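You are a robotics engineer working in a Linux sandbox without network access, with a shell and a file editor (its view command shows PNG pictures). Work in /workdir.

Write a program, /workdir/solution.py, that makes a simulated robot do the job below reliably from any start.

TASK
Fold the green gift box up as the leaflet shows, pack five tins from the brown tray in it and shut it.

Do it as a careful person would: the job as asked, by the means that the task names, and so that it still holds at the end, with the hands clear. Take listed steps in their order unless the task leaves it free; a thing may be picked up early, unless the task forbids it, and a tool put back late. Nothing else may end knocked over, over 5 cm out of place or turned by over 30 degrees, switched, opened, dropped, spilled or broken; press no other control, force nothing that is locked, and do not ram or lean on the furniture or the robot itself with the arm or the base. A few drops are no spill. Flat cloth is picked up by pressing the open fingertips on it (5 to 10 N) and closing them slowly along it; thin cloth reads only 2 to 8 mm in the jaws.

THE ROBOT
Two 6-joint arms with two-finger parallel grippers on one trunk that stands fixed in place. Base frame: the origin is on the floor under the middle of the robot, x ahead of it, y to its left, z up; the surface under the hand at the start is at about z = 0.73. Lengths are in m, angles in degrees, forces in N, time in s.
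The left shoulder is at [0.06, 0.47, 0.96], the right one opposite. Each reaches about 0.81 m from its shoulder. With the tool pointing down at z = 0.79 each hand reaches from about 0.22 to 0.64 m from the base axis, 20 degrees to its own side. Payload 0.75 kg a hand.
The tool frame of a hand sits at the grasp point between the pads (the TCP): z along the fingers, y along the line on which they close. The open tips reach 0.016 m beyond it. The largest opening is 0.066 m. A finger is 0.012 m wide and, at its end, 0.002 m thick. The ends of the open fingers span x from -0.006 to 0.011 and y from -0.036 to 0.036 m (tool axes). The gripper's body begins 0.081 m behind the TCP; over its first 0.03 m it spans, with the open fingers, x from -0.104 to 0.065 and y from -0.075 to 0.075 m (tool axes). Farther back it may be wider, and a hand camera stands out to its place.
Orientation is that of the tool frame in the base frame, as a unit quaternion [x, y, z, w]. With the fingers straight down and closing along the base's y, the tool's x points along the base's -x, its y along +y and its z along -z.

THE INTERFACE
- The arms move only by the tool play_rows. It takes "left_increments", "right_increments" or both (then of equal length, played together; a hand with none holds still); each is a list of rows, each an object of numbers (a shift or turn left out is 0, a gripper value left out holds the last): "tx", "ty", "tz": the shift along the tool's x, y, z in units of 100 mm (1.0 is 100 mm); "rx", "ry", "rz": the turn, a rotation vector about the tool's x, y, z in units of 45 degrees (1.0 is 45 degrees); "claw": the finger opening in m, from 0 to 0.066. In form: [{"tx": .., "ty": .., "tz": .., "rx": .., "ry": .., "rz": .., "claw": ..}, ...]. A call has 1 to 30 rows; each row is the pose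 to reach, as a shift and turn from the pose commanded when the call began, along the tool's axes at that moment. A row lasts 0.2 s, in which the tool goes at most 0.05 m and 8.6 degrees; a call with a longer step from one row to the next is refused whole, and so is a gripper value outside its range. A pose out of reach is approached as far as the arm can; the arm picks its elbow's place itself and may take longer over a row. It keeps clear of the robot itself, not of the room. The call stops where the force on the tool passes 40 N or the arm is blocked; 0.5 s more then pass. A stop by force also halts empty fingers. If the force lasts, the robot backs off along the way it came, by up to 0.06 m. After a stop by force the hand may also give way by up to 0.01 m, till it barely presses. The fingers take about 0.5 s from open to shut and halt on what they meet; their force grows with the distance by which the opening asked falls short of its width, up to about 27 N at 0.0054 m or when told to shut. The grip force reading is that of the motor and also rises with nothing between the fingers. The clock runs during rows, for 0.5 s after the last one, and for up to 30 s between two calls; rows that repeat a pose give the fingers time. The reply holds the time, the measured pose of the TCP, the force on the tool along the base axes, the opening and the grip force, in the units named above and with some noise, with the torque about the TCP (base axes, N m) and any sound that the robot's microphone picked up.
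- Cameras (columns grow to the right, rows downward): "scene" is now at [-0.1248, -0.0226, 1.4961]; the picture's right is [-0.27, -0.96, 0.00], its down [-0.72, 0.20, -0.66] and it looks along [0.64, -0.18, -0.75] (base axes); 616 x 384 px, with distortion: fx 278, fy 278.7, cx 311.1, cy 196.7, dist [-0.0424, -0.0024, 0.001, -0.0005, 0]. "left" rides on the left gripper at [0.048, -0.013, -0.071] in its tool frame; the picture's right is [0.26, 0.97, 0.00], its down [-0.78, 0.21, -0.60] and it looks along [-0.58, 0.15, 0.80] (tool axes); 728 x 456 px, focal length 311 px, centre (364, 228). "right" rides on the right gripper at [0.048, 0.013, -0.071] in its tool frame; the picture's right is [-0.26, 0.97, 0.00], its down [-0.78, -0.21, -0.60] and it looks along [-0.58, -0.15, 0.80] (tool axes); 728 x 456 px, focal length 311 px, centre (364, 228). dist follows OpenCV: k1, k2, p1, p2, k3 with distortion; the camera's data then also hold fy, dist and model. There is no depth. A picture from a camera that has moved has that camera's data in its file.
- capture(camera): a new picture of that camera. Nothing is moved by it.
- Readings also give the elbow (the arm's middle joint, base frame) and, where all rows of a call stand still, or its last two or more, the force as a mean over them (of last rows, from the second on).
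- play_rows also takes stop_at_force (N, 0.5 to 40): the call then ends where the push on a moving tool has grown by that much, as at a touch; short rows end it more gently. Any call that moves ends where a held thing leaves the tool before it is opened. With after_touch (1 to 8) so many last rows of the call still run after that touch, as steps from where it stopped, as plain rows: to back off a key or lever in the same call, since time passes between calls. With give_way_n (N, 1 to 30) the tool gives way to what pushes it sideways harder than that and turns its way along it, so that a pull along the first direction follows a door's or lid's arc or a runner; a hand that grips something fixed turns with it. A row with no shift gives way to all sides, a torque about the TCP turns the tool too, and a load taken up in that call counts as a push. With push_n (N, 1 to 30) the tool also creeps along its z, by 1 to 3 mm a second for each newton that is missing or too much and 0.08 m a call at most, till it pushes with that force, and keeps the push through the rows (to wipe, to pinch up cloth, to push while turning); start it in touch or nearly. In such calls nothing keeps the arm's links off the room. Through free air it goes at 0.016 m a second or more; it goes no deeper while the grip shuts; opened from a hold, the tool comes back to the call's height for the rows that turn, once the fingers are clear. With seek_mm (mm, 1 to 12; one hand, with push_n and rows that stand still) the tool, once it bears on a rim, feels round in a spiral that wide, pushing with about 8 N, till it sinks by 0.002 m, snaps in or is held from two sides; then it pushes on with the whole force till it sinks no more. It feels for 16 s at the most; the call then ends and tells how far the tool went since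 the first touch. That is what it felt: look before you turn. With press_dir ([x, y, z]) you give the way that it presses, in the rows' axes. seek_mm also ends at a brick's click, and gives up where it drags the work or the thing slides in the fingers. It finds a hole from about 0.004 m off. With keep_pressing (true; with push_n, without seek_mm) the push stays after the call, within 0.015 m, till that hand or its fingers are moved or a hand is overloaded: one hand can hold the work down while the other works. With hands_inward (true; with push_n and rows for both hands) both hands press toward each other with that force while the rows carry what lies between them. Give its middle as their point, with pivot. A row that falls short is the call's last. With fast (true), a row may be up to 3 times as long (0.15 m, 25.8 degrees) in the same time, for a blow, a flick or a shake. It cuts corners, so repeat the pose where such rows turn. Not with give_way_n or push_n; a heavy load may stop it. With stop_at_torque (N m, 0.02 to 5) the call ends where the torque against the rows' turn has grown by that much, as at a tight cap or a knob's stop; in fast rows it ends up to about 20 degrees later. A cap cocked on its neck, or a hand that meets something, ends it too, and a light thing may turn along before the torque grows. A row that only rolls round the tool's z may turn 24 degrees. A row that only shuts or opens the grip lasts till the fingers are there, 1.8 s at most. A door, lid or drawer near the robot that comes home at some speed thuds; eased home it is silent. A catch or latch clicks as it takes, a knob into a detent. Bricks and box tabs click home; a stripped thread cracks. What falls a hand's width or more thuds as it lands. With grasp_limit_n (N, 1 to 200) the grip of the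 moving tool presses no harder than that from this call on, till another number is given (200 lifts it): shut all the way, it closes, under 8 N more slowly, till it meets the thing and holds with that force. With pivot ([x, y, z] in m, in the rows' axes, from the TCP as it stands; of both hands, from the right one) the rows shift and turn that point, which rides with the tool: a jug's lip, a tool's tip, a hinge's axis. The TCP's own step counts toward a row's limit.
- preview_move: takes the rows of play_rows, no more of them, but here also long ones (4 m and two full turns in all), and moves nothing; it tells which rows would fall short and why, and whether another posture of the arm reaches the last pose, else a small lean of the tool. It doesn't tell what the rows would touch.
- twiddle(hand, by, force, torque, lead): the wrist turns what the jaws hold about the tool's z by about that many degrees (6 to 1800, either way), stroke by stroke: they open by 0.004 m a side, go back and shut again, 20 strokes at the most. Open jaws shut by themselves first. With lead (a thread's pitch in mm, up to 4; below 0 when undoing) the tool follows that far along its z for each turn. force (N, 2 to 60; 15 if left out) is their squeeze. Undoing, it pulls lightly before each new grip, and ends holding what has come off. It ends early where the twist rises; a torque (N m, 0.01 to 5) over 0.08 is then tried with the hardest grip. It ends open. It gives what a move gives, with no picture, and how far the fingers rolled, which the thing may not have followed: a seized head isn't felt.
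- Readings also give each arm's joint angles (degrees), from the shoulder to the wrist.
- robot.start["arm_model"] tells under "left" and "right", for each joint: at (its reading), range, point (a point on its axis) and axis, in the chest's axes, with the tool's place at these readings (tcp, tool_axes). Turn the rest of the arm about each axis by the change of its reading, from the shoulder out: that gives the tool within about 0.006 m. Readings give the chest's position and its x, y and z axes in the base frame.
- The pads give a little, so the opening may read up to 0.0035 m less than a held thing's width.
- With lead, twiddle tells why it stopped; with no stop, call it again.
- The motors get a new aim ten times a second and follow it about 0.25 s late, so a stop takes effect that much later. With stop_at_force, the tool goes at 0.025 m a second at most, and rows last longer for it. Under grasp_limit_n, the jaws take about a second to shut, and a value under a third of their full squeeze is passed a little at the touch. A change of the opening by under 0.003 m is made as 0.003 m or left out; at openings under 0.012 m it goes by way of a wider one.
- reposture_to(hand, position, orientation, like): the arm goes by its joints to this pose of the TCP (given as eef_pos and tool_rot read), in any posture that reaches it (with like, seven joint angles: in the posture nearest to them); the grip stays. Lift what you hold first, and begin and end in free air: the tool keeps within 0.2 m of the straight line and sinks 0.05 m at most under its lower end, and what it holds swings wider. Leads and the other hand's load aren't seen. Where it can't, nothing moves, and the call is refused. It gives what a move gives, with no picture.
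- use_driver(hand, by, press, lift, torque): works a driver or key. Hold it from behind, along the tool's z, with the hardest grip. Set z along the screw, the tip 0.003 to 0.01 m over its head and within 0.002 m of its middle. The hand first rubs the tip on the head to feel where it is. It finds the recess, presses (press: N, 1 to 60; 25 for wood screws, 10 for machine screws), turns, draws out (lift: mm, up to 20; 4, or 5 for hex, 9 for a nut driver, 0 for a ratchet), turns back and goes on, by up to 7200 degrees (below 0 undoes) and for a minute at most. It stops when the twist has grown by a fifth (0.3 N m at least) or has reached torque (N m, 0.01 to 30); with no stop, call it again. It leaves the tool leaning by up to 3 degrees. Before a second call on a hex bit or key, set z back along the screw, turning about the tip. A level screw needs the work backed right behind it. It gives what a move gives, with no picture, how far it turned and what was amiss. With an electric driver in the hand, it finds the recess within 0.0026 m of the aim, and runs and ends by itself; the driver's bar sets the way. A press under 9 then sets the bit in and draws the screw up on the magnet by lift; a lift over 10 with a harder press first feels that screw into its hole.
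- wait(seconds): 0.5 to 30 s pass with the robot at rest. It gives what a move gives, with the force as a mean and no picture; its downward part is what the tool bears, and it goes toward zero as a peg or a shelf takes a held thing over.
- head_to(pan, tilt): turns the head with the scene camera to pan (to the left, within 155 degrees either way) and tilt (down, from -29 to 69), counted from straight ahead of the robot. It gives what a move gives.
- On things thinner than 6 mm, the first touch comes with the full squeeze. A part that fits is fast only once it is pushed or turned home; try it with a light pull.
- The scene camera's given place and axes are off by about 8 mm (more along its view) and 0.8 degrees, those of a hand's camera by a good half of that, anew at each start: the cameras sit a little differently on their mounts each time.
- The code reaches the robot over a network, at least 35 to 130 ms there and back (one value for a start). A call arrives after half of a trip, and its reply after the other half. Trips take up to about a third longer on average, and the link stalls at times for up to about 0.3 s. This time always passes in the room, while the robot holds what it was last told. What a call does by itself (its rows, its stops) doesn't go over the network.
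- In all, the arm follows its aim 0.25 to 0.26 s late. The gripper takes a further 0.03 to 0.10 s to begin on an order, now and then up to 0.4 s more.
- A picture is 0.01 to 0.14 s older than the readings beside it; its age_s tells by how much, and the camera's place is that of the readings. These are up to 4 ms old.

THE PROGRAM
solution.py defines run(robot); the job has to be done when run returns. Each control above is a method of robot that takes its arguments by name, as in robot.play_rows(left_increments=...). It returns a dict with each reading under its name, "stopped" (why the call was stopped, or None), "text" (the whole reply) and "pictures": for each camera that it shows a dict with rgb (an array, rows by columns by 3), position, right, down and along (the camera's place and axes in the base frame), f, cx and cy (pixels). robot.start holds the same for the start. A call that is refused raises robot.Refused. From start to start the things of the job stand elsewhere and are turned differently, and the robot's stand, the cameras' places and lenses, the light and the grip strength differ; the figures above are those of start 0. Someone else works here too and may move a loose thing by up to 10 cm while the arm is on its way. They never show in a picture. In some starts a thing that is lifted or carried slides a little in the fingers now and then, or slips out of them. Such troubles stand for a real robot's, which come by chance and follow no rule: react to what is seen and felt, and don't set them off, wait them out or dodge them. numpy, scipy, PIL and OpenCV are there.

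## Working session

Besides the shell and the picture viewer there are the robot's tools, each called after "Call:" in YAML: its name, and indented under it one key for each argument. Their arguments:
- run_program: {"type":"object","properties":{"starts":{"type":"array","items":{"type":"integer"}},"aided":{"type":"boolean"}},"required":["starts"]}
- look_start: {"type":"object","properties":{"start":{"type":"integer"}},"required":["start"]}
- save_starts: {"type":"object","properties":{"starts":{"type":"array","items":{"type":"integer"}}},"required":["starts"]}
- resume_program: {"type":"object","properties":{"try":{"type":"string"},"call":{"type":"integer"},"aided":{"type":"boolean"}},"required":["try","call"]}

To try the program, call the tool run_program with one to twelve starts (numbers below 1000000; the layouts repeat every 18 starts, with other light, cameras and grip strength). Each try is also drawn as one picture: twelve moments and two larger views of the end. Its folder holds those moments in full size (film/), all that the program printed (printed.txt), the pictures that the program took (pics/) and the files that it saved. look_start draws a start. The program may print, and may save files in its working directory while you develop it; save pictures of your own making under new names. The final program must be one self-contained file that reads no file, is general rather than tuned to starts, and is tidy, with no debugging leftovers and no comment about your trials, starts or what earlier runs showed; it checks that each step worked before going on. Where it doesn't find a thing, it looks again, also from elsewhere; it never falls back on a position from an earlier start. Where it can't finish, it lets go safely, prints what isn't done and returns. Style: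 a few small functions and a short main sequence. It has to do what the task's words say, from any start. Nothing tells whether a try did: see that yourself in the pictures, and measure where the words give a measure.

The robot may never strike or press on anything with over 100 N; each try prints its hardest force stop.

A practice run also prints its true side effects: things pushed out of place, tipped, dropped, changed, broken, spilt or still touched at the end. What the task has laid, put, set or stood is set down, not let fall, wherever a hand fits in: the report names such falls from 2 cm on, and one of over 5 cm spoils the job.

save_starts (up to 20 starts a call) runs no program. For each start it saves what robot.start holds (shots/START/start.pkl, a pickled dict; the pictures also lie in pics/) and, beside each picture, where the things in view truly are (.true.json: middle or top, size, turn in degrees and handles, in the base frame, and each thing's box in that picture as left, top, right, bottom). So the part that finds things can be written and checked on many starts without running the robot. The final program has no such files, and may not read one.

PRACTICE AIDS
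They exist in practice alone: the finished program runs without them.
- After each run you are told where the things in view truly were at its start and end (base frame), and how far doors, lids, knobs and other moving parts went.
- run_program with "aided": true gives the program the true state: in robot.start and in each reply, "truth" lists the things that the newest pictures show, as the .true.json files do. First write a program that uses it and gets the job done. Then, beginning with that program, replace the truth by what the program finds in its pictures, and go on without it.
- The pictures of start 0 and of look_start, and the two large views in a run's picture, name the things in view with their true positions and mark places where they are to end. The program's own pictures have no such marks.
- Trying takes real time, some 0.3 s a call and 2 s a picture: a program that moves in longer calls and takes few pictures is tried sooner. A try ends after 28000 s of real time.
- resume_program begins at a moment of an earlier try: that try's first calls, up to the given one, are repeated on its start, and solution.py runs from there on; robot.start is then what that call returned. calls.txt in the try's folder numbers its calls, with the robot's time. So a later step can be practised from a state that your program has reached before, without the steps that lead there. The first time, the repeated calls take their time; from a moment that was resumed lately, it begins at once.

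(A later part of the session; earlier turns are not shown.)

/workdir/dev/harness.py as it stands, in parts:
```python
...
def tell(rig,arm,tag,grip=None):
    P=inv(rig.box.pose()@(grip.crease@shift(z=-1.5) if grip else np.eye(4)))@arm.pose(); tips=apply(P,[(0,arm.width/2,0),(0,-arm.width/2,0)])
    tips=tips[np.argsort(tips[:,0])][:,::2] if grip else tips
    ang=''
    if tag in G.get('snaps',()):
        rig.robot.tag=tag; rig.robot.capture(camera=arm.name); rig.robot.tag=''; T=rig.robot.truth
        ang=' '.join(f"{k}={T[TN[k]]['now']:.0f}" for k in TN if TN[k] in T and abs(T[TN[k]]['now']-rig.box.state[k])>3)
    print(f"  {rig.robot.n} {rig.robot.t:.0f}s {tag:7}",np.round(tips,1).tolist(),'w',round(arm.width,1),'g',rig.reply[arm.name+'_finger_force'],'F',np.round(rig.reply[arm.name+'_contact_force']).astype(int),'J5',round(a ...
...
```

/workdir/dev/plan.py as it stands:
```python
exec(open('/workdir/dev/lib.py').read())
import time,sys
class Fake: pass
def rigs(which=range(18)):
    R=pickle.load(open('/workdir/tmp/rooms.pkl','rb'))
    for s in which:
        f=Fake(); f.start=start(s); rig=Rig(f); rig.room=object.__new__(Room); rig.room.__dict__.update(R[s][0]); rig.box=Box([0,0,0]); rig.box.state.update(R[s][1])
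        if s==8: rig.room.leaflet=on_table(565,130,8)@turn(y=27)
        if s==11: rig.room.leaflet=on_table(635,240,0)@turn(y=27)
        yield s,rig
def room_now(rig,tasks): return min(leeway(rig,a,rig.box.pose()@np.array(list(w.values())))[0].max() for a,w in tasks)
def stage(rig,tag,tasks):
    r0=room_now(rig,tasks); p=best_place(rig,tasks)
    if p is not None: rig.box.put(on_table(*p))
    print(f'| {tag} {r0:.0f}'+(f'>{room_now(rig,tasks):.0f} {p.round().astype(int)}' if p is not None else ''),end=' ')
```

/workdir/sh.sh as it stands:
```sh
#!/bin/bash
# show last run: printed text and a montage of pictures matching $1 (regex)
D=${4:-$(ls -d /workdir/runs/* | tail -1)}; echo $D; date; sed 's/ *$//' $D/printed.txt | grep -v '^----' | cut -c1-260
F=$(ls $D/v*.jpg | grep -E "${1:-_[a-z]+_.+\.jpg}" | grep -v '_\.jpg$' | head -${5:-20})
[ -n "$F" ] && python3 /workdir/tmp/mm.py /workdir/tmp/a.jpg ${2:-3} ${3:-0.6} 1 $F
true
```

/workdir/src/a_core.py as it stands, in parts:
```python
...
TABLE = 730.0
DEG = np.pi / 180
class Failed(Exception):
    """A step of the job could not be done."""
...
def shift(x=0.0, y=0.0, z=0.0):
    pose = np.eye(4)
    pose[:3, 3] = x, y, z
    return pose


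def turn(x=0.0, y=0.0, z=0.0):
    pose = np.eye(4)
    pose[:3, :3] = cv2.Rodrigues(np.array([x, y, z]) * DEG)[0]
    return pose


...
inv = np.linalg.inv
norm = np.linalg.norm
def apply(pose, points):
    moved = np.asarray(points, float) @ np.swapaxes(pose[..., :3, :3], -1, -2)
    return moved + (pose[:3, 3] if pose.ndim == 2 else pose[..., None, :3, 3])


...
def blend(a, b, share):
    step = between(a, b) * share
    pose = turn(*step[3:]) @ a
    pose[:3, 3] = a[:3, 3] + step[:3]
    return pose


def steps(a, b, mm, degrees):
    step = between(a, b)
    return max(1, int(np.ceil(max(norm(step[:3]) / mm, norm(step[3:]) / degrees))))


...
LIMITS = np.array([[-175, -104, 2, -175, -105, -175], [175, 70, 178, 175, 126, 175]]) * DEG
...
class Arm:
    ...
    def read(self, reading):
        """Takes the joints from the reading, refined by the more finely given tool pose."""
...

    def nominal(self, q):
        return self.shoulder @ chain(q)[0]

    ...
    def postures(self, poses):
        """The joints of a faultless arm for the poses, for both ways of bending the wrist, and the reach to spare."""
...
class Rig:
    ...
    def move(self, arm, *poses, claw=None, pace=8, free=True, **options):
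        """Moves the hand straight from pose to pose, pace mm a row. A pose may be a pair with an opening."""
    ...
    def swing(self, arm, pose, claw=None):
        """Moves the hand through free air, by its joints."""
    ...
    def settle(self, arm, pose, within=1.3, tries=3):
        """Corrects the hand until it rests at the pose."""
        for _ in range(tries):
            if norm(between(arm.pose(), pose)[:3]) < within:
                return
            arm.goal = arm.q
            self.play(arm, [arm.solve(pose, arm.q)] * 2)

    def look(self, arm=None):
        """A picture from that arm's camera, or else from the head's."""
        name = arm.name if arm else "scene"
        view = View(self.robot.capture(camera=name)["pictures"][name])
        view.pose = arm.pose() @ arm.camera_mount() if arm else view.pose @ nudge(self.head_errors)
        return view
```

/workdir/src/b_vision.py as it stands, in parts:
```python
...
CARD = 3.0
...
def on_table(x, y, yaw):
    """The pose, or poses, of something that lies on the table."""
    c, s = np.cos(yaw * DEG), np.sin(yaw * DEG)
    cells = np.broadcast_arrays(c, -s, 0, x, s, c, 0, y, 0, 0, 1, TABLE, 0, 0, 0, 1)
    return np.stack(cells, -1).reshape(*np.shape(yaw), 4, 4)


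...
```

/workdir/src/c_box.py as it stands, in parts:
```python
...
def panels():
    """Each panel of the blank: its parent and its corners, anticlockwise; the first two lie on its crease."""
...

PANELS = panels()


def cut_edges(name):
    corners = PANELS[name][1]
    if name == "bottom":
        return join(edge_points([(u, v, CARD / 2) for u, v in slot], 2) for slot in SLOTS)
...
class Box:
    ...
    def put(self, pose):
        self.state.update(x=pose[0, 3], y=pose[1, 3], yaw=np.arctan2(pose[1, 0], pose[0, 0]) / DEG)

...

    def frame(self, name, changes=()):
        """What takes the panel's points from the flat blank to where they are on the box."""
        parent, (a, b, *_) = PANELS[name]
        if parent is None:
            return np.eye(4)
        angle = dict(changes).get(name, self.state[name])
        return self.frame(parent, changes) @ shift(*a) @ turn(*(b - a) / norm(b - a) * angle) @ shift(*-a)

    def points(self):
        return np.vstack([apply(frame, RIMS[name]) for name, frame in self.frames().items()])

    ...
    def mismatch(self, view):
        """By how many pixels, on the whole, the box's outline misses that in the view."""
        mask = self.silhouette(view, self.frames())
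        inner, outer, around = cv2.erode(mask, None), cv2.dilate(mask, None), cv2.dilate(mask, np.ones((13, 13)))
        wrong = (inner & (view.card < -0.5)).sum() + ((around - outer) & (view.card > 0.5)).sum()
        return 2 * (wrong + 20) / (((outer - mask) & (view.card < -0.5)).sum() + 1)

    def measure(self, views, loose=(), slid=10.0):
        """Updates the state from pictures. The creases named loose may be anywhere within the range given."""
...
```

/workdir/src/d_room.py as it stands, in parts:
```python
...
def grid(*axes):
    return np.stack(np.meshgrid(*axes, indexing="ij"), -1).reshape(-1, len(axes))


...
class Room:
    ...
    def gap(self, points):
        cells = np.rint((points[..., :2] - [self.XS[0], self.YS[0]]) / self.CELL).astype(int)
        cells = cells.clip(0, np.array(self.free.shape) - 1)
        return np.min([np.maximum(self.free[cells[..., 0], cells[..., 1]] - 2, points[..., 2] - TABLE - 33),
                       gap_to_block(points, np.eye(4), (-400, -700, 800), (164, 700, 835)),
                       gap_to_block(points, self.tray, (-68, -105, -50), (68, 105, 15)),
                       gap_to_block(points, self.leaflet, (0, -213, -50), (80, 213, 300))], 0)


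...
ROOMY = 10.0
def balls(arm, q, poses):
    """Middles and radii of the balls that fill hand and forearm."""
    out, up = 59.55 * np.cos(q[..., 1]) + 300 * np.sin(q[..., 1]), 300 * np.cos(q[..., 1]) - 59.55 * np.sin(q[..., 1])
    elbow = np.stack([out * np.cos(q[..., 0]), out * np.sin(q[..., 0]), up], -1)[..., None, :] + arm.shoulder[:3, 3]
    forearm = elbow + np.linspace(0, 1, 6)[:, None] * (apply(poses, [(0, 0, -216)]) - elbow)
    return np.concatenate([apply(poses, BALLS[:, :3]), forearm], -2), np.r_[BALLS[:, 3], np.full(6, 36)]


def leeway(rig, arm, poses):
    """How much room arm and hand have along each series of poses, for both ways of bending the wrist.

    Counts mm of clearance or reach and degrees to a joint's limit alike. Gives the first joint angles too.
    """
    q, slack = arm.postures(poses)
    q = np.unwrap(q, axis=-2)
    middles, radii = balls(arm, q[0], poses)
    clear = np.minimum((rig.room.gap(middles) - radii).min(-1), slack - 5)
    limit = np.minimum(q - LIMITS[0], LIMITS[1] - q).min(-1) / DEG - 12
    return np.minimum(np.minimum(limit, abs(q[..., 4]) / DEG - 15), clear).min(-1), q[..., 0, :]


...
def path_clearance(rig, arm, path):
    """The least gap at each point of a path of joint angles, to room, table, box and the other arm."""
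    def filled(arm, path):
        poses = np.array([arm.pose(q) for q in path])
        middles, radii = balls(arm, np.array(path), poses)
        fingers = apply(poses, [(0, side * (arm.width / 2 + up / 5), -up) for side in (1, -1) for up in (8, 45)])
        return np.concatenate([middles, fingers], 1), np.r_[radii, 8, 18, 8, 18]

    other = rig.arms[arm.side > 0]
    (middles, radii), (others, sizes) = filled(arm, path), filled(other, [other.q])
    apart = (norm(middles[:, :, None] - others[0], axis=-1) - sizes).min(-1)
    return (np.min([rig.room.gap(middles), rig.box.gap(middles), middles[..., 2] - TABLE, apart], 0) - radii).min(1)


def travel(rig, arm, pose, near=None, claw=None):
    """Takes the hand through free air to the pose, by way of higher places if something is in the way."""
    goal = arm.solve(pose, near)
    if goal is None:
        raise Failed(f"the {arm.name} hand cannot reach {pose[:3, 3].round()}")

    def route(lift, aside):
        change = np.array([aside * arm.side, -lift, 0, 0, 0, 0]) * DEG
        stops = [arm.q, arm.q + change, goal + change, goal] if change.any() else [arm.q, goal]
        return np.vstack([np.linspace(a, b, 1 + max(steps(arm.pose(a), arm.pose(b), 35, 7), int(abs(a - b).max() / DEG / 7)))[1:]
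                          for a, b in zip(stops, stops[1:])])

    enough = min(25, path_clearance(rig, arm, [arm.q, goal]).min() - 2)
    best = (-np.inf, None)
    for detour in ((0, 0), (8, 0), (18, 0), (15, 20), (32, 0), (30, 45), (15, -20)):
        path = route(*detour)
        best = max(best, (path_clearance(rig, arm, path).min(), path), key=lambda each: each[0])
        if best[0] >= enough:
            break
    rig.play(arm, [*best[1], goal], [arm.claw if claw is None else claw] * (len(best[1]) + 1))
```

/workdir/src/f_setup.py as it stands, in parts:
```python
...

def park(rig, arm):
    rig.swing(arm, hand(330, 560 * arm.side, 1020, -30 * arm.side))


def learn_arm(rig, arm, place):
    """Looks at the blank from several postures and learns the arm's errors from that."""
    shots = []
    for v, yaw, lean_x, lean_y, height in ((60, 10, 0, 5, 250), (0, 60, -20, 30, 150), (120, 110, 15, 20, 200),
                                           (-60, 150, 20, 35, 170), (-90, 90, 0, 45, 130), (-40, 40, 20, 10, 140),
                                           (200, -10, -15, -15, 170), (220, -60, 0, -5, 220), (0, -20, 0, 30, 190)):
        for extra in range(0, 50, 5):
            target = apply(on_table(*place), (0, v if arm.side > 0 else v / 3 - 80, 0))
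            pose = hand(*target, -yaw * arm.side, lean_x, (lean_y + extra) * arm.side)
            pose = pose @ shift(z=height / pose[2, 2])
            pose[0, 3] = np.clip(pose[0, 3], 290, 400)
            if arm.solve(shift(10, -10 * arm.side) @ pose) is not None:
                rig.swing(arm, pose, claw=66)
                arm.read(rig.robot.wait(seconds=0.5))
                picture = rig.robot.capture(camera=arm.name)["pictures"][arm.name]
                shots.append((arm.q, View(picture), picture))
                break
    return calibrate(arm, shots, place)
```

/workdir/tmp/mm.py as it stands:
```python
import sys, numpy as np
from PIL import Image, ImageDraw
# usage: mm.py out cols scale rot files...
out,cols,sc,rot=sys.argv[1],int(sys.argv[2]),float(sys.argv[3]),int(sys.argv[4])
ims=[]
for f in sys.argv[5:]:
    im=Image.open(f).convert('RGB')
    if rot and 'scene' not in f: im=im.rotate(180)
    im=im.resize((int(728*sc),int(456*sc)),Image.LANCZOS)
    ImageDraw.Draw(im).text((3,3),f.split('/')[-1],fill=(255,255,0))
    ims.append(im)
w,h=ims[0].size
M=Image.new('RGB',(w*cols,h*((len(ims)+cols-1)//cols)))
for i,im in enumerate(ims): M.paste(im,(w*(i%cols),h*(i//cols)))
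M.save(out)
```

```bash
cd /workdir && ./sh.sh 'rolled|top|over' 4 0.45
```

```text
/workdir/runs/026_start15
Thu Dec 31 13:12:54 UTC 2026
 choose left 2  room 7.0 [-0. 63. 62.]
 68 see [388.1 155.4  -3.4] err [-3.9 -1.6  0.6] mis [0.2 0.2]
  74 116s sq      [[-48.8, 1.0], [13.7, 2.9]] w 62.5 g 8.0 F [16 -6 19] J5 60
  76 118s rolled  [[-27.9, 31.3], [15.9, 3.6]] w 51.8 g 0.1 F [ 3 -2 20] J5 21 far side=3
 80 see [377.5 154.7  -2.4] err [-3.5 -2.3  0.6] mis [0.3 0.1] far side=3/3
 choose left 2  room 7.0 [-0. 62. 60.]
  86 129s sq      [[-47.8, 0.7], [13.8, 3.0]] w 61.6 g 6.0 F [15 -6 17] J5 58
  88 132s rolled  [[-28.8, 31.6], [15.2, 3.8]] w 52.0 g 5.3 F [ 5 -1 21] J5 22 far side=40
 92 see [363.8 154.5  -1.5] err [-3.2 -2.5  0.5] mis [0.3 0.2] far side=15/15
SLIDE [363.8 154.5  -1.5] -> [345. 168.  12.]
 choose left 6 (0, 20, 270, 0) room 22.0 [-0. 59. 47.]
 95 see [363.8 154.7  -1.6] err [-3.2 -2.3  0.4] mis [0.1 0.2]
 101 see [346.2 166.9  -1.2] err [-3.8 -2.1  0.8] mis [0.1 0.2]
 choose left 2  room 10.0 [-0. 58. 58.]
 104 see [345.9 166.8  -1.2] err [-4.1 -2.2  0.8] mis [0.2 0.2]
  107 151s in      [[-49.8, 0.9], [-3.2, 7.3]] w 47.0 g 0.1 F [10 -7 -6] J5 62
  108 152s sq      [[-36.7, 17.1], [-21.1, 19.0]] w 15.7 g 30.4 F [ 4 -3  4] J5 62
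  109 154s roll    [[-28.4, 33.1], [-19.5, 32.3]] w 8.9 g 30.5 F [ 8 -5  2] J5 47
  110 156s roll    [[7.0, 40.2], [8.4, 39.0]] w 1.9 g 30.6 F [ 1 -2  3] J5 27
 115 see [362.4 167.8  -1.9] err [-3.6 -2.2  1.1] mis [0.2 0.2] far side=63/63
 choose left 2  room 7.0 [-0. 60. 60.]
  117 164s in      [[-23.7, 26.5], [-4.3, 30.9]] w 19.9 g 0.0 F [12 -6 -7] J5 73
  118 165s sq      [[-14.0, 31.3], [-12.1, 31.7]] w 1.9 g 30.9 F [10 -5 -6] J5 73
  119 167s roll    [[3.5, 34.5], [5.4, 34.3]] w 1.9 g 30.9 F [10 -6 -6] J5 46
  120 169s roll    [[22.1, 26.9], [23.5, 25.7]] w 1.9 g 31.0 F [ 1 -1  4] J5 27
  122 171s over    [[30.5, 21.7], [32.6, 19.6]] w 2.9 g 13.1 F [ 1  4 21] J5 33 far side=140 far front ear=-6 far back ear=-7
  124 173s top     [[32.6, 19.4], [61.5, 19.1]] w 28.9 g 2.4 F [-1  1 13] J5 45 far side=142 far front ear=-12 far back ear=-12
 129 see [334.  169.4  -1.8] err [-4.  -2.6  0.2] mis [0.9 0.2] far side=81/80
 choose left 2  room 12.0 [-0. 57. 58.]
 132 see [333.4 169.6  -1.7] err [-4.6 -2.4  0.3] mis [0.4 0.2]
  136 185s in      [[-10.5, 31.7], [4.5, 34.2]] w 15.2 g 0.0 F [11 -6 -6] J5 62
  137 186s sq      [[-2.0, 34.5], [-0.1, 34.8]] w 1.9 g 31.1 F [ 2 -2 -1] J5 63
  138 187s roll    [[3.4, 35.5], [5.3, 35.3]] w 1.9 g 31.1 F [ 9 -7 -5] J5 43
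  139 189s roll    [[20.4, 27.2], [21.8, 26.0]] w 1.9 g 30.7 F [ 1 -2  4] J5 28
  141 192s over    [[31.2, 22.4], [33.4, 20.3]] w 3.0 g 14.5 F [ 2  1 24] J5 35 far side=140 far front ear=-7 far back ear=-7
  143 194s top     [[30.9, 19.1], [59.0, 18.4]] w 28.1 g 1.7 F [-4  4 22] J5 40 far side=144 far front ear=-16 far back ear=-16
 148 see [307.5 168.7  -1.9] err [-3.5 -2.3  0.1] mis [0.6 0.2] far side=84/84 far front ear=0/-3 far back ear=0/-3
 choose left 2  room 14.0 [-0. 55. 56.]
 151 see [307.  168.6  -1.9] err [-4.  -2.4  0.1] mis [0.4 0.2] far front ear=0/-3 far back ear=0/-3
  152 203s in      [[-7.8, 33.6], [7.1, 35.2]] w 14.9 g 0.1 F [ 2 -2  4] J5 55
  153 204s sq      [[2.1, 35.7], [4.0, 36.0]] w 1.9 g 31.6 F [ 2 -2 -8] J5 56
  154 205s roll    [[2.7, 34.2], [4.6, 34.0]] w 1.9 g 31.0 F [ 8 -6 -4] J5 40
  155 207s roll    [[18.4, 27.5], [19.9, 26.3]] w 1.9 g 31.1 F [ 2 -2  4] J5 30
  157 209s over    [[29.4, 22.6], [31.6, 20.4]] w 3.1 g 14.0 F [ 1  3 27] J5 37 far side=141 far front ear=-9 far back ear=-9
  160 232s top     [[29.4, 19.2], [58.0, 18.5]] w 28.6 g 1.3 F [-3  4 24] J5 38 far side=160 far front ear=-68 far back ear=-69
 165 see [291.4 169.9  -2.2] err [-3.6 -4.1  0.8] mis [2.9 0.6] far side=94/94 far front ear=0/-34 far back ear=0/-34
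      CHEAT [291.7 169.8  -2.2]
MARK far call 167 t 236.9
SLIDE [291.7 169.8  -2.2] -> [320. 184.  36.]
 choose left 6 (0, 20, 270, 0) room 20.0 [-0. 53. 42.]
 170 see [291.3 170.9  -2.2] err [-3.7 -3.1  0.8] mis [0.9 0.2]
 176 see [309.1 174.8   1.3] err [-3.9 -3.2  0.3] mis [0.1 0.2]
SLIDE [309.1 174.8   1.3] -> [320. 184.  36.]
 choose left 7 (0, 20, 315, 0) room 20.0 [ 0. 54. -4.]
 182 see [323.2 172.1   2.4] err [-3.8 -2.9  0.4] mis [0.9 0.2]
SLIDE [323.2 172.1   2.4] -> [350. 176.  30.]
 choose left 0 (0, 20, 0, 0) room 22.0 [  0.  55. -49.]
 185 see [323.8 172.3   2.6] err [-3.2 -2.7  0.6] mis [1.1 0.2]
 191 see [338.3 171.9   5. ] err [-3.7 -2.1  1. ] mis [0.4 0.2]
 choose left 11  room -7.0 [ 5. 70. 24.]
 194 see [337.7 171.4   5. ] err [-4.3 -2.6  1. ] mis [1.2 0.3]
   !! 195 left hand out of reach, approached as far as the arm can: row 7 (row 7: the arm would meet the robot's body; short by 0.014 m and 0.0 degrees)
EXC run:1063 > experiment:1111 > raise_panel:974 > pinch_up:913 > lead:787 > move:259 > _traced:1049 > play:235 > g:1022 RuntimeError: left hand out of reach, approached as far as the arm can: row 7 (row 7: the arm would meet the robot's body; short by 0.014 m
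                                                                                                                                                                                                                                                                    
```

View /workdir/tmp/a.jpg

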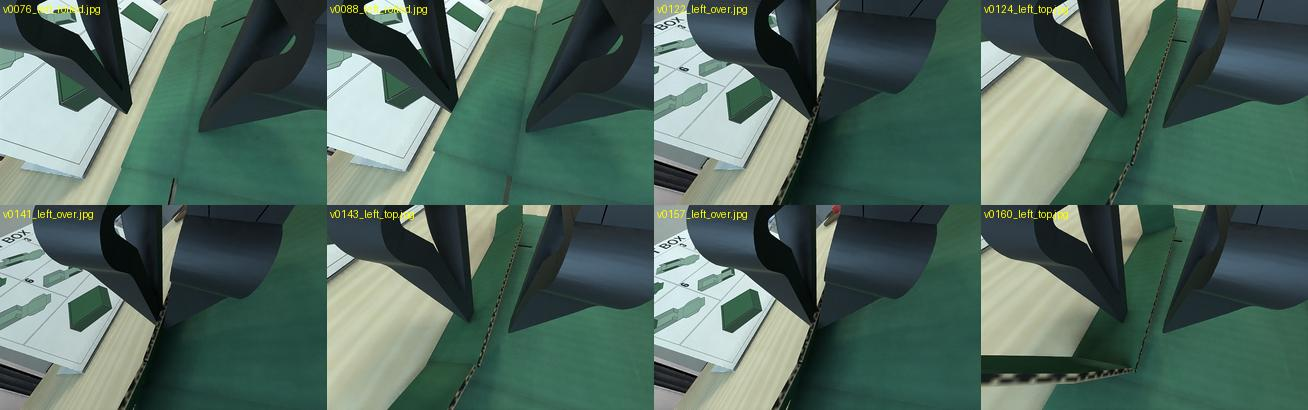

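```bash
cd /workdir && cp -r src old/src2 && cat > src/e_steps.py <<'E'
# ---------------------------------------------------------------- poses of a hand on the box

def hand(x, y, z, yaw, lean_x=0.0, lean_y=0.0):
    """A hand that points down, its camera facing yaw, its wrist leaning so many degrees towards +x and +y."""
    return shift(x, y, z) @ turn(-lean_y, lean_x) @ turn(z=yaw) @ turn(y=180)


def pressing(u, v, yaw, lean, height=0.0):
    """Both fingertips on the flat card."""
    return shift(u, v, CARD + 5 * abs(np.sin(lean * DEG)) + height) @ turn(z=yaw) @ turn(y=180 + lean)


class Grip:
    """Poses of a hand whose fingers close across a panel.

    The panel's slope counts from flat, the hand's roll from upright towards the inside.
    """

    def __init__(self, box, name, lean, yaw, along):
        a, b, *others = PANELS[name][1]
        line = (b - a) / norm(b - a)
        self.crease = shift(*(a + b) / 2 + line * along)
        self.crease[:3, :2] = np.c_[np.cross(line, (0, 0, 1)), line]
        self.width = -apply(inv(self.crease), others)[:, 0].min()
        self.wrist = shift(z=5 * abs(np.sin(lean * DEG))) @ turn(x=lean) @ turn(z=yaw) @ turn(y=180)
        self.box, self.name = box, name

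    def lookout(self):
        return self.crease @ shift(25, 0, 115) @ self.wrist @ shift(x=25)

    def pinch(self, inset, roll, opening, height=0.0):
        """The inner fingertip on the card, so far inside the crease."""
        height += CARD / 2 + 2.1 * np.sin(max(roll, 0) * DEG)
        return self.crease @ shift(inset, 0, height) @ turn(y=roll) @ shift(-opening / 2) @ self.wrist

    def edge(self, slope):
        creases = CREASES.get(self.name, [self.name])
        extra = (slope - self.box.slope(self.name)) / len(creases)
        frame = self.box.frame(self.name, {name: self.box.state[name] + extra for name in creases})
        return frame @ self.crease @ shift(-self.width, 0, -CARD / 2)

    def fork(self, slope, roll, depth, opening):
        """The panel's edge against the outer finger, so deep between the fingers."""
        return self.edge(slope) @ turn(y=roll - slope) @ shift(opening / 2 + depth / 10, 0, -depth) @ self.wrist

    def push(self, slope, roll, depth, opening):
        """The outer fingertip on the panel's outside, so far from its edge."""
        return self.edge(slope) @ shift(depth) @ turn(y=roll - slope) @ shift(opening / 2) @ self.wrist

    def ear(self, angle, height=0.0):
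        """Astride the upper edge of an ear."""
        far, back = np.sign(self.crease[:2, 3])
        spot = shift(far * (116 + height), back * 122, CARD / 2) @ turn(y=90 * far)
        return self.box.frame(self.name, {self.name: angle}) @ spot @ self.wrist

    def curl(self, front, over, roll, opening):
        """The inner fingertip on the lining's outside, with rim and lining folded over by so much each."""
        spot = self.box.frame("lining", {"front": front, "rim": over, "lining": over}) @ self.crease
        return spot @ shift(-33, 0, -CARD / 2) @ turn(y=roll - front - 2 * over) @ shift(-opening / 2) @ self.wrist


STATIONS = {"near side": (0, 55, -55), "far side": (0, 55, -55), "near wing": (15, -15, 45), "far wing": (-15, 15, -45),
            "flap": (0, 40, -40), "lining": (0, 15, -15)}


def grips(box, name, leans=(0, 12, -12, 25, -25)):
    return [Grip(box, name, *way) for way in product(leans, (90, -90), STATIONS.get(name, [0]))]


# ---------------------------------------------------------------- handling the box

def lead(rig, arm, *poses, **options):
    """Moves the hand through poses that are given on the box."""
    box = rig.box.pose()
    rig.move(arm, *[(box @ each[0], each[1]) if isinstance(each, tuple) else box @ each for each in poses], **options)


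def survey(rig, arm, loose=(), slid=6.0):
    views = [rig.look(arm), rig.look()]
    for size in (slid, 25, 50):
        rig.box.measure(views, loose, size)
        misses = [rig.box.mismatch(view) for view in views]
        if max(misses) < 2:
            break
    return misses


def approach(rig, arm, ways):
    """Brings the open hand to the start of the best of the ways and looks at the box from there."""
    way, joints = choose(rig, arm, ways)
    start = rig.box.pose() @ ways[way][0]
    if steps(arm.pose(), start, 25, 12) > 1 or abs(joints - arm.q).max() > 1:
        travel(rig, arm, start, joints, claw=66)
        survey(rig, arm)
    return way


def hold_ways(spots):
    return {spot: [pressing(*spot, 110), pressing(*spot)] for spot in spots}


def hold_down(rig, arm, ways, force):
    spot = approach(rig, arm, ways)
    lead(rig, arm, pressing(*spot, 10), pace=20)
    lead(rig, arm, pressing(*spot), pace=5, press=force)
    return pressing(*spot)


def let_go(rig, arm, height=100):
    rig.move(arm, shift(z=10) @ arm.pose(), shift(z=height) @ arm.pose(), pace=20, free=False)


def take(rig, arm, grip):
    """Shuts the fingers on a raised panel. Gives the hand's roll and how deep the panel lies between them."""
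    slope = rig.box.slope(grip.name)
    roll = max(slope - 90, -8 if slope < 25 else -13)
    depth = min(grip.edge(slope)[2, 3] - 2, 18)
    askew = (roll + 90 - slope) * DEG
    opening = depth * (np.tan(askew) - 0.1) + CARD / np.cos(askew)
    ready = grip.fork(slope, roll, depth, opening + 4)
    lead(rig, arm, ready @ shift(z=-depth - 15), ready, claw=opening + 16, pace=18)
    rig.settle(arm, rig.box.pose() @ ready, within=1.5 if depth < 18 else 3)
    tell(rig, arm, 'in', grip)
    lead(rig, arm, ready, shift(z=3 * askew) @ ready, claw=0, free=False)
    return roll, depth


def release(rig, arm, opening):
    rig.move(arm, arm.pose(), arm.pose() @ shift(z=-35), claw=opening, pace=18, free=False)


def slide_box(rig, place):
    """Slides the box over the table: by a side that stands, or else with the fingertips on its bottom."""
    stages = [blend(np.eye(4), inv(rig.box.pose()) @ on_table(*place), share) for share in (0, 0.5, 1)]
    ways = {grip: [grip.lookout(), grip.fork(90, 0, 18, 2)] for name in rig.box.standing() for grip in grips(rig.box, name)}
    ways = ways or hold_ways((0, v, yaw, lean) for lean in (0, 20, -20) for v in (60, 20) for yaw in range(0, 360, 45))
    ways = {way: [above, *(stage @ on for stage in stages), stages[-1] @ above] for way, (above, on) in ways.items()}
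    arm = max(rig.arms, key=lambda arm: min(ROOMY, room_for(rig, arm, ways)))
    if rig.box.standing():
        take(rig, arm, approach(rig, arm, ways))
        held = inv(rig.box.pose()) @ arm.pose()
        lead(rig, arm, *[stage @ held for stage in stages[1:]], pace=10)
        rig.box.put(arm.pose() @ inv(held))
        release(rig, arm, 30)
    else:
        held, way = hold_down(rig, arm, ways, 8), (place - rig.box.place())[:2]
        lead(rig, arm, stages[-1] @ held, pace=10, press=8, push=4 * way / (norm(way) + 5))
        rig.box.put(arm.pose() @ inv(held))
        let_go(rig, arm, 50)
    rig.move(arm, shift(z=65) @ arm.pose(), claw=66, pace=25)
    survey(rig, arm, slid=10)
    if arm is rig.right:
        park(rig, arm)


def make_room(rig, *tasks):
    """Slides the box to where the hands have room for the tasks, if need be."""
    for _ in range(3):
        place = best_place(rig, tasks)
        if place is None:
            return
        slide_box(rig, place)


# ---------------------------------------------------------------- raising a panel from the table

SPAN = 63.0


def pinch_ways(box, name):
    return {grip: [grip.lookout(), *(grip.pinch(SPAN - grip.width, roll, 66) for roll in (-3, 15, 34))]
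            for grip in grips(box, name, (0, 10, -10))}


def bend_ways(box, name):
    start = [(14, -8, 9, 24)] * int(box.slope(name) < 25) + [(max(box.slope(name), 36), -13, 18, 14)]
    return {grip: [grip.lookout(), *(grip.fork(*each) for each in (*start, (100, 15, 18, 2), (135, 46, 18, 2)))]
            for grip in grips(box, name)}


def pinch_up(rig, arm, name):
    """Lifts a panel that lies flat: one finger presses beside its crease, the other takes its edge along."""
    grip = approach(rig, arm, pinch_ways(rig.box, name))
    inset, raised = SPAN - grip.width, grip.edge(rig.box.slope(name))[2, 3]
    above = grip.pinch(inset, -2.8, 66, 6)
    lead(rig, arm, shift(z=15) @ above, above, pace=20)
    rig.settle(arm, rig.box.pose() @ above)
    lead(rig, arm, grip.pinch(inset, -2.8, 66), pace=4, press=20)
    forces = {"press": 20, "push": 5 * (rig.box.pose() @ grip.crease)[:2, 0]}
    rolls = np.arange(2, 36, 5.5)
    spans = inset * np.cos(rolls * DEG) + np.sqrt(grip.width**2 - (inset * np.sin(rolls * DEG) + 1.5 + raised) ** 2)
    with suppress(Failed):
        lead(rig, arm, grip.pinch(inset, -2.6, SPAN - 2), claw=SPAN - 3.5, **forces)
        tell(rig, arm, 'sq', grip)
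        lead(rig, arm, *[grip.pinch(inset, roll, span) for roll, span in zip(rolls, spans)], claw=SPAN - 9.5, **forces)
    tell(rig, arm, 'rolled', grip)
    pose = arm.pose()
    rig.move(arm, shift(z=5) @ pose, (shift(z=12) @ pose, 66), shift(z=35) @ pose, pace=15, free=False)
    rig.box.put(rig.box.pose() @ shift(*10 * grip.crease[:2, 0]))
    return grip


def press_over(rig, arm, grip, top, seconds):
    """Presses a panel, held by its faces and leaning far inwards, down to the slope top."""
    lead(rig, arm, *[grip.push(slope, 45, 12, opening) for slope, opening in ((138, 3), (148, 5), (158, 7))],
         press=12, grasp_limit_n=12, pace=5)
    tell(rig, arm, 'over', grip)
    lead(rig, arm, (grip.push(160, 35, 12, 14), 14), *[(grip.push(top, 0, 12, 28), 28)] * 2, press=12)
    rig.wait(seconds)
    tell(rig, arm, 'top', grip)
    lead(rig, arm, *[grip.push(slope, 0, 12, 28) for slope in (140, 115, 85)], free=False, grasp_limit_n=200)


def bend(rig, arm, name, top, seconds):
    """Takes a raised panel between the fingers and bends it on; with a deep grip as far as the slope top."""
    grip = approach(rig, arm, bend_ways(rig.box, name))
    roll, depth = take(rig, arm, grip)
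    for rolls in ((roll + 5, 5), (17, 29, 46))[int(arm.width < 2.5):]:
        askew = np.arctan2(max(arm.width - 2, 0), depth + 2) / DEG
        if arm.holds():
            lead(rig, arm, *[grip.fork(roll + 90 - askew, roll, depth, arm.width) for roll in rolls], free=False)
    tell(rig, arm, 'roll', grip)
    if arm.holds() and depth > 14 and top > 140:
        press_over(rig, arm, grip, top, seconds)
    else:
        rig.wait(seconds * (arm.holds() and depth > 14))
        lead(rig, arm, grip.fork(100 - askew, 10, depth, arm.width), free=False)
    release(rig, arm, 50)
    return grip


def raise_panel(rig, name, least, top, seconds):
    """Folds a panel until it stays at the least slope, by holding it bent to the slope top for a while."""
    arm = rig.left
    for _ in range(10):
        slope = rig.box.slope(name)
        if slope >= least:
            return
        make_room(rig, (arm, bend_ways(rig.box, name)), *[(arm, pinch_ways(rig.box, name))] * int(slope < 9))
        if slope < 9:
            grip, reach = pinch_up(rig, arm, name), (0, 34)
        else:
            grip, reach = bend(rig, arm, name, top, seconds), (slope - 4, 116)
        lead(rig, arm, grip.lookout(), claw=66, pace=25)
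        creases = CREASES.get(name, [name])
        survey(rig, arm, dict.fromkeys(creases, reach if len(creases) == 1 else (0, 40)))
    raise Failed(f"the {name} does not come up")


# ---------------------------------------------------------------- ears and front wall

def ear_ways(box, name):
    return {grip: [grip.ear(box.state[name], 90), *map(grip.ear, np.linspace(box.state[name], 140, 5)), grip.ear(95, 90)]
            for grip in grips(box, name, (0, 12, -12))}


def turn_ear(rig, arm, name):
    grip = approach(rig, arm, ear_ways(rig.box, name))
    angle = rig.box.state[name]
    lead(rig, arm, grip.ear(angle, 35), grip.ear(angle), claw=24, pace=18)
    lead(rig, arm, grip.ear(angle), claw=0, free=False)
    tell(rig, arm, 'sq')
    if arm.holds():
        lead(rig, arm, *map(grip.ear, np.linspace(angle, 140, 13)[1:]), free=False)
        rig.wait(15)
        tell(rig, arm, 'top')
        angle = 95
        lead(rig, arm, *map(grip.ear, (123, 106, angle)), free=False)
    release(rig, arm, 24)
    lead(rig, arm, grip.ear(angle, 90), claw=66, pace=25)
    survey(rig, arm, {name: (-10, 110)})


def fold_ears(rig):
    """Turns the four ears in while the other hand keeps the box from turning with them."""
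    holds = hold_ways((0, -180, -90 * way, lean * way) for way in (1, -1) for lean in (45, 35))
    make_room(rig, (rig.right, holds), *[(rig.left, ear_ways(rig.box, name)) for name in EARS])
    hold_down(rig, rig.right, holds, 12)
    for name in EARS * 3:
        if rig.box.state[name] < 72:
            turn_ear(rig, rig.left, name)
    let_go(rig, rig.right)
    park(rig, rig.right)
    if min(rig.box.state[name] for name in EARS) < 72:
        raise Failed("an ear does not stay in")


# Stages of rolling the front wall over the ears: its own fold, that of rim and lining, the hand's roll, its opening.
CURL = ((45, 20, -42, 44), (70, 23, -40, 54), (90, 28, -38, 58), (90, 37, -33, 54), (90, 45, -27, 43),
        (90, 55, -20, 39), (90, 65, -12, 33), (90, 75, -6, 25), (90, 83, -2, 16))


def curl_ways(box):
    rest = box.state["front"], (box.state["rim"] + box.state["lining"]) / 2, -42, 30
    return {grip: [grip.lookout(), shift(0, -25, 50) @ grip.curl(*rest), shift(0, -25) @ grip.curl(*rest),
                   *(grip.curl(*stage) for stage in CURL[::2])] for grip in grips(box, "lining", (0, 12, -12))}


def curl_front(rig):
    """Stands the front wall up and rolls its lining over the ears until the tabs click."""
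    holds = hold_ways((0, 30, 90 * way, lean * way) for way, lean in ((1, 30), (1, 20), (1, 45), (-1, 45)))
    make_room(rig, (rig.left, holds), (rig.right, curl_ways(rig.box)))
    hold_down(rig, rig.left, holds, 20)
    arm = rig.right
    grip = approach(rig, arm, curl_ways(rig.box))
    rest = rig.box.state["front"], (rig.box.state["rim"] + rig.box.state["lining"]) / 2, -42, 30
    lead(rig, arm, shift(0, -25, 50) @ grip.curl(*rest), shift(0, -25) @ grip.curl(*rest), claw=30, pace=20)
    for stage in CURL:
        lead(rig, arm, (grip.curl(*stage), stage[3]), free=False, push=5 * rig.box.pose()[:2, 1])
        tell(rig, arm, 'curl')
    lead(rig, arm, grip.curl(90, 90, 0, 10), claw=0, free=False)
    tell(rig, arm, 'curl')


E
python3 - <<'E'
s=open('/workdir/src/c_box.py').read()
s=s.replace('''PANELS = panels()
''','''PANELS = panels()
SIDES = ["far side", "near side"]
EARS = ["far back ear", "near back ear", "near front ear", "far front ear"]
# The creases whose folds add up to a panel's slope, where there is more than its own.
CREASES = {"lining": ["front", "rim", "lining"], "lid": ["back", "lid"]}
''')
s=s.replace('''    def frame(self, name''','''    def standing(self):
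        return [name for name in SIDES if self.state[name] > 55]

    def frame(self, name''')
open('/workdir/src/c_box.py','w').write(s)
s=open('/workdir/src/a_core.py').read()
s=s.replace('''    def nominal(self, q):''','''    def holds(self):
        return self.width > 0.8

    def nominal(self, q):''')
s=s.replace('''    def look(self, arm=None):''','''    def wait(self, seconds):
        if seconds:
            self.reply = self.robot.wait(seconds=float(seconds))
            for arm in self.arms:
                arm.read(self.reply)

    def look(self, arm=None):''')
open('/workdir/src/a_core.py','w').write(s)
s=open('/workdir/src/d_room.py').read()
s=s.replace('(-400, -700, 800), (164, 700, 835)','(-400, -700, 795), (170, 700, 841)')
a=s.index('def leeway('); b=s.index('def travel(')
s=s[:a]+'''def filled(arm, path):
    """The same with the fingers, along a path of joint angles."""
    poses = np.array([arm.pose(q) for q in path])
    middles, radii = balls(arm, np.array(path), poses)
    fingers = apply(poses, [(0, side * (arm.width / 2 + up / 5), -up) for side in (1, -1) for up in (8, 45)])
    return np.concatenate([middles, fingers], 1), np.r_[radii, 8, 18, 8, 18]


def gap_to_other(rig, arm, points):
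    other = rig.arms[arm.side > 0]
    middles, radii = filled(other, [other.q])
    return (norm(points[..., None, :] - middles[0], axis=-1) - radii).min(-1)


def leeway(rig, arm, poses, alone=True):
    """How much room arm and hand have along each series of poses, for both ways of bending the wrist.

    Counts mm of clearance or reach and degrees to a joint's limit alike. Gives the first joint angles too.
    """
    q, slack = arm.postures(poses)
    q = np.unwrap(q, axis=-2)
    middles, radii = balls(arm, q[0], poses)
    gap = np.minimum(rig.room.gap(middles), middles[..., 2] - TABLE + ROOMY)
    gap = gap if alone else np.minimum(gap, gap_to_other(rig, arm, middles) - 8)
    clear = np.minimum((gap - radii).min(-1), slack - 5)
    limit = np.minimum(q - LIMITS[0], LIMITS[1] - q).min(-1) / DEG - 12
    return np.minimum(np.minimum(limit, abs(q[..., 4]) / DEG - 15), clear).min(-1), q[..., 0, :]


def room_for(rig, arm, ways):
    return leeway(rig, arm, rig.box.pose() @ np.array(list(ways.values())))[0].max()


def choose(rig, arm, ways):
    """Of several ways, each a list of poses on the box, the first of the roomiest, and the joints that begin it."""
    room, first = leeway(rig, arm, rig.box.pose() @ np.array(list(ways.values())), alone=False)
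    score = room.clip(None, 2 * ROOMY) + room.clip(None, ROOMY) * 3 - np.linspace(0, 8, len(ways))
    best = np.unravel_index((score - 2 * abs(first - arm.q).max(-1)).argmax(), score.shape)
    if room[best] < -6:
        raise Failed(f"the {arm.name} hand has no room")
    return list(ways)[best[1]], first[best]


def best_place(rig, tasks):
    """The nearest place for the box at which each task, an arm and its ways, has room; None if it has already."""
    def room_at(places):
        frames = on_table(*places.T)[:, None, None]
        return np.min([leeway(rig, arm, frames @ np.array(list(ways.values())))[0].max((0, 2)) for arm, ways in tasks], 0)

    here = rig.box.place()
    room = room_at(here[None])[0]
    if room > 0.4 * ROOMY:
        return None
    outline = apply(inv(rig.box.pose()), rig.box.points())
    turns = np.linspace(-1, 1, 7) if rig.box.standing() else [0]
    best = np.array([390, 200, 0 if rig.box.standing() else here[2]])
    for span, count in (((80, 150, 30), 9), ((15, 27, 7.5), 7)):
        places = best + grid(*[np.linspace(-1, 1, count)] * 2, turns) * span
        clear = np.min([rig.room.gap(apply(on_table(*(places + share * (here - places)).T), outline)).min(1) + share * 16
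                        for share in (0, 0.5)], 0) - 6
        places, clear = places[clear >= min(0, clear.max())], clear[clear >= min(0, clear.max())]
        rooms = np.minimum(room_at(places), clear)
        index = (rooms.clip(None, 1.5 * ROOMY) - norm((places - here) * [1, 1, 3], axis=1) / 40).argmax()
        best = places[index]
    return best if rooms[index] > room + 3 else None


def path_clearance(rig, arm, path):
    """The least gap at each point of a path of joint angles, to room, table, box and the other arm."""
    middles, radii = filled(arm, path)
    gaps = rig.room.gap(middles), rig.box.gap(middles), middles[..., 2] - TABLE, gap_to_other(rig, arm, middles)
    return (np.min(gaps, 0) - radii).min(1)


'''+s[b:]
s+='''def parked(arm):
    return hand(330, 560 * arm.side, 1020, -30 * arm.side)


def park(rig, arm):
    if steps(arm.pose(), parked(arm), 40, 15) > 1:
        travel(rig, arm, parked(arm), claw=66)


'''
open('/workdir/src/d_room.py','w').write(s)
s=open('/workdir/src/f_setup.py').read()
s=s.replace('''def park(rig, arm):
    rig.swing(arm, hand(330, 560 * arm.side, 1020, -30 * arm.side))


''','').replace("arm.read(rig.robot.wait(seconds=0.5))","rig.wait(0.5)")
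open('/workdir/src/f_setup.py','w').write(s)
E
cat > tmp/t3.py <<'E'
exec(open('/workdir/dev/plan.py').read())
for s,rig in rigs():
    t=time.time(); print(s,rig.box.place().astype(int),end=' '); B=rig.box; L,R=rig.arms
    def panel(n,to): stage(rig,n[0]+n.split()[-1][0],[(L,bend_ways(B,n)),(L,pinch_ways(B,n))]); B.state.update(dict.fromkeys(CREASES.get(n,[n]),to))
    for n in sorted(SIDES,key=lambda n:-room_for(rig,L,bend_ways(B,n))): panel(n,82)
    holds = hold_ways((0, -180, -90 * way, lean * way) for way in (1, -1) for lean in (45, 35))
    stage(rig,'ears',[(R,holds)]+[(L,ear_ways(B,n)) for n in EARS]); B.state.update(dict.fromkeys(EARS,80))
    panel('lining',18)
    holds = hold_ways((0, 30, 90 * way, lean * way) for way, lean in ((1, 30), (1, 20), (1, 45), (-1, 45)))
    stage(rig,'curl',[(L,holds),(R,curl_ways(B))]); B.state.update(front=90,rim=90,lining=90)
    for n in ('far wing','near wing','flap'): panel(n,95)
    print(round(time.time()-t))
E
python3 tmp/t3.py
```

```text
0 [358 210 -11] | fs 6 | ns -2>13 [385 304 -13] | ears 0>6 [380 266 -13] | ll 15 | curl -108>8 [325 107  15] | fw 17 | nw -29>13 [365 114  -8] | ff 19 5
1 [382 290 -17] | ns 11 | fs 8 | ears 3 | ll 20 | curl -136>7 [295 125  17] | fw 6 | nw -30>15 [450 173  25] | ff 17 3
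2 [305 266  18] | fs 22 | ns -23>15 [340 286  32] | ears -69>6 [375 266 -10] | ll 14 | curl -104>7 [295 125  17] | fw 6 | nw -30>13 [365 114  -8] | ff 19 5
3 [410  59  -3] | ns -2>6 [390 162  -3] | fs 6 | ears -29>4 [360 218   8] | ll 6 | curl -46>15 [295  41  -8] | fw 15 | nw -26>12 [335  78 -13] | ff 18 4
4 [402 280  21] | ns 13 | fs 7 | ears -45>3 [340 238  10] | ll 8 | curl -56>7 [295 125  17] | fw 6 | nw -30>15 [455 144  28] | ff 16 3
5 [356 345  27] | fs 21 | ns 12 | ears -93>6 [375 266 -10] | ll 14 | curl -104>0 [295 154  30] | fw -14>15 [335 154  30] | nw -29>15 [445 191  20] | ff 20 5
6 [412  57  32] | fs 12 | ns 10 | ears -76>4 [360 218   7] | ll 6 | curl -46>15 [295  41  -8] | fw 15 | nw -26>12 [335  78 -13] | ff 18 4
7 [421 257 -15] | ns 7 | fs -1>15 [340 275   0] | ears -2>6 [375 266 -10] | ll 14 | curl -104>4 [295 144  15] | fw 10 | nw -30>15 [445 191  20] | ff 20 5
8 [388 129  12] | fs 10 | ns 2>15 [360 200  38] | ears -55>6 [375 266 -10] | ll 14 | curl -104>15 [295  41  -8] | fw 15 | nw -26>12 [335  78 -13] | ff 18 5
9 [327 263   4] | fs 17 | ns -23>13 [385 302 -13] | ears -3>4 [365 284 -10] | ll 17 | curl -118>-8 [350 162  -3] | fw 8 | nw -9>13 [330 191 -20] | ff 21 4
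10 [364 171   5] | fs 10 | ns -14>16 [400 210  30] | ears -49>4 [360 218   7] | ll 6 | curl -46>13 [315  60   5] | fw 20 | nw -26>15 [465  70  28] | ff 11 5
11 [406 291   0] | ns 10 | fs 9 | ears -5>6 [380 266 -13] | ll 15 | curl -108>7 [295 125  17] | fw 6 | nw -30>15 [455 144  28] | ff 16 4
12 [374 223  -5] | fs 9 | ns -0>15 [345 294  30] | ears -65>6 [375 266 -10] | ll 14 | curl -104>6 [295 136  18] | fw 6 | nw -30>14 [440 182  17] | ff 20 5
13 [448 116 -19] | ns -8>12 [370 256 -19] | fs 7 | ears -1>6 [380 266 -13] | ll 15 | curl -108>15 [295  41  -8] | fw 15 | nw -26>12 [335  78 -13] | ff 18 5
14 [340 113  22] | fs 16 | ns -9>15 [375 248  32] | ears -68>4 [360 218   7] | ll 6 | curl -46>13 [315  60   5] | fw 20 | nw -26>12 [335  88 -13] | ff 18 5
15 [392 157  -4] | ns 6 | fs -4>15 [345 182  10] | ears 2 | ll -1>16 [325 286   5] | curl -98>12 [315  59 -13] | fw 10 | nw 11 | ff 18 4
16 [363 128   2] | fs -6>15 [310 162   2] | ns -23>17 [315 359  38] | ears -135>3 [340 238  10] | ll 8 | curl -56>10 [295  88   5] | fw 16 | nw -30>12 [335  88 -13] | ff 18 4
17 [473 271  22] | ns 7 | fs 7 | ears -98>6 [380 266 -13] | ll 15 | curl -108>10 [295  88   5] | fw 16 | nw -30>12 [335  88 -13] | ff 18 5
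```

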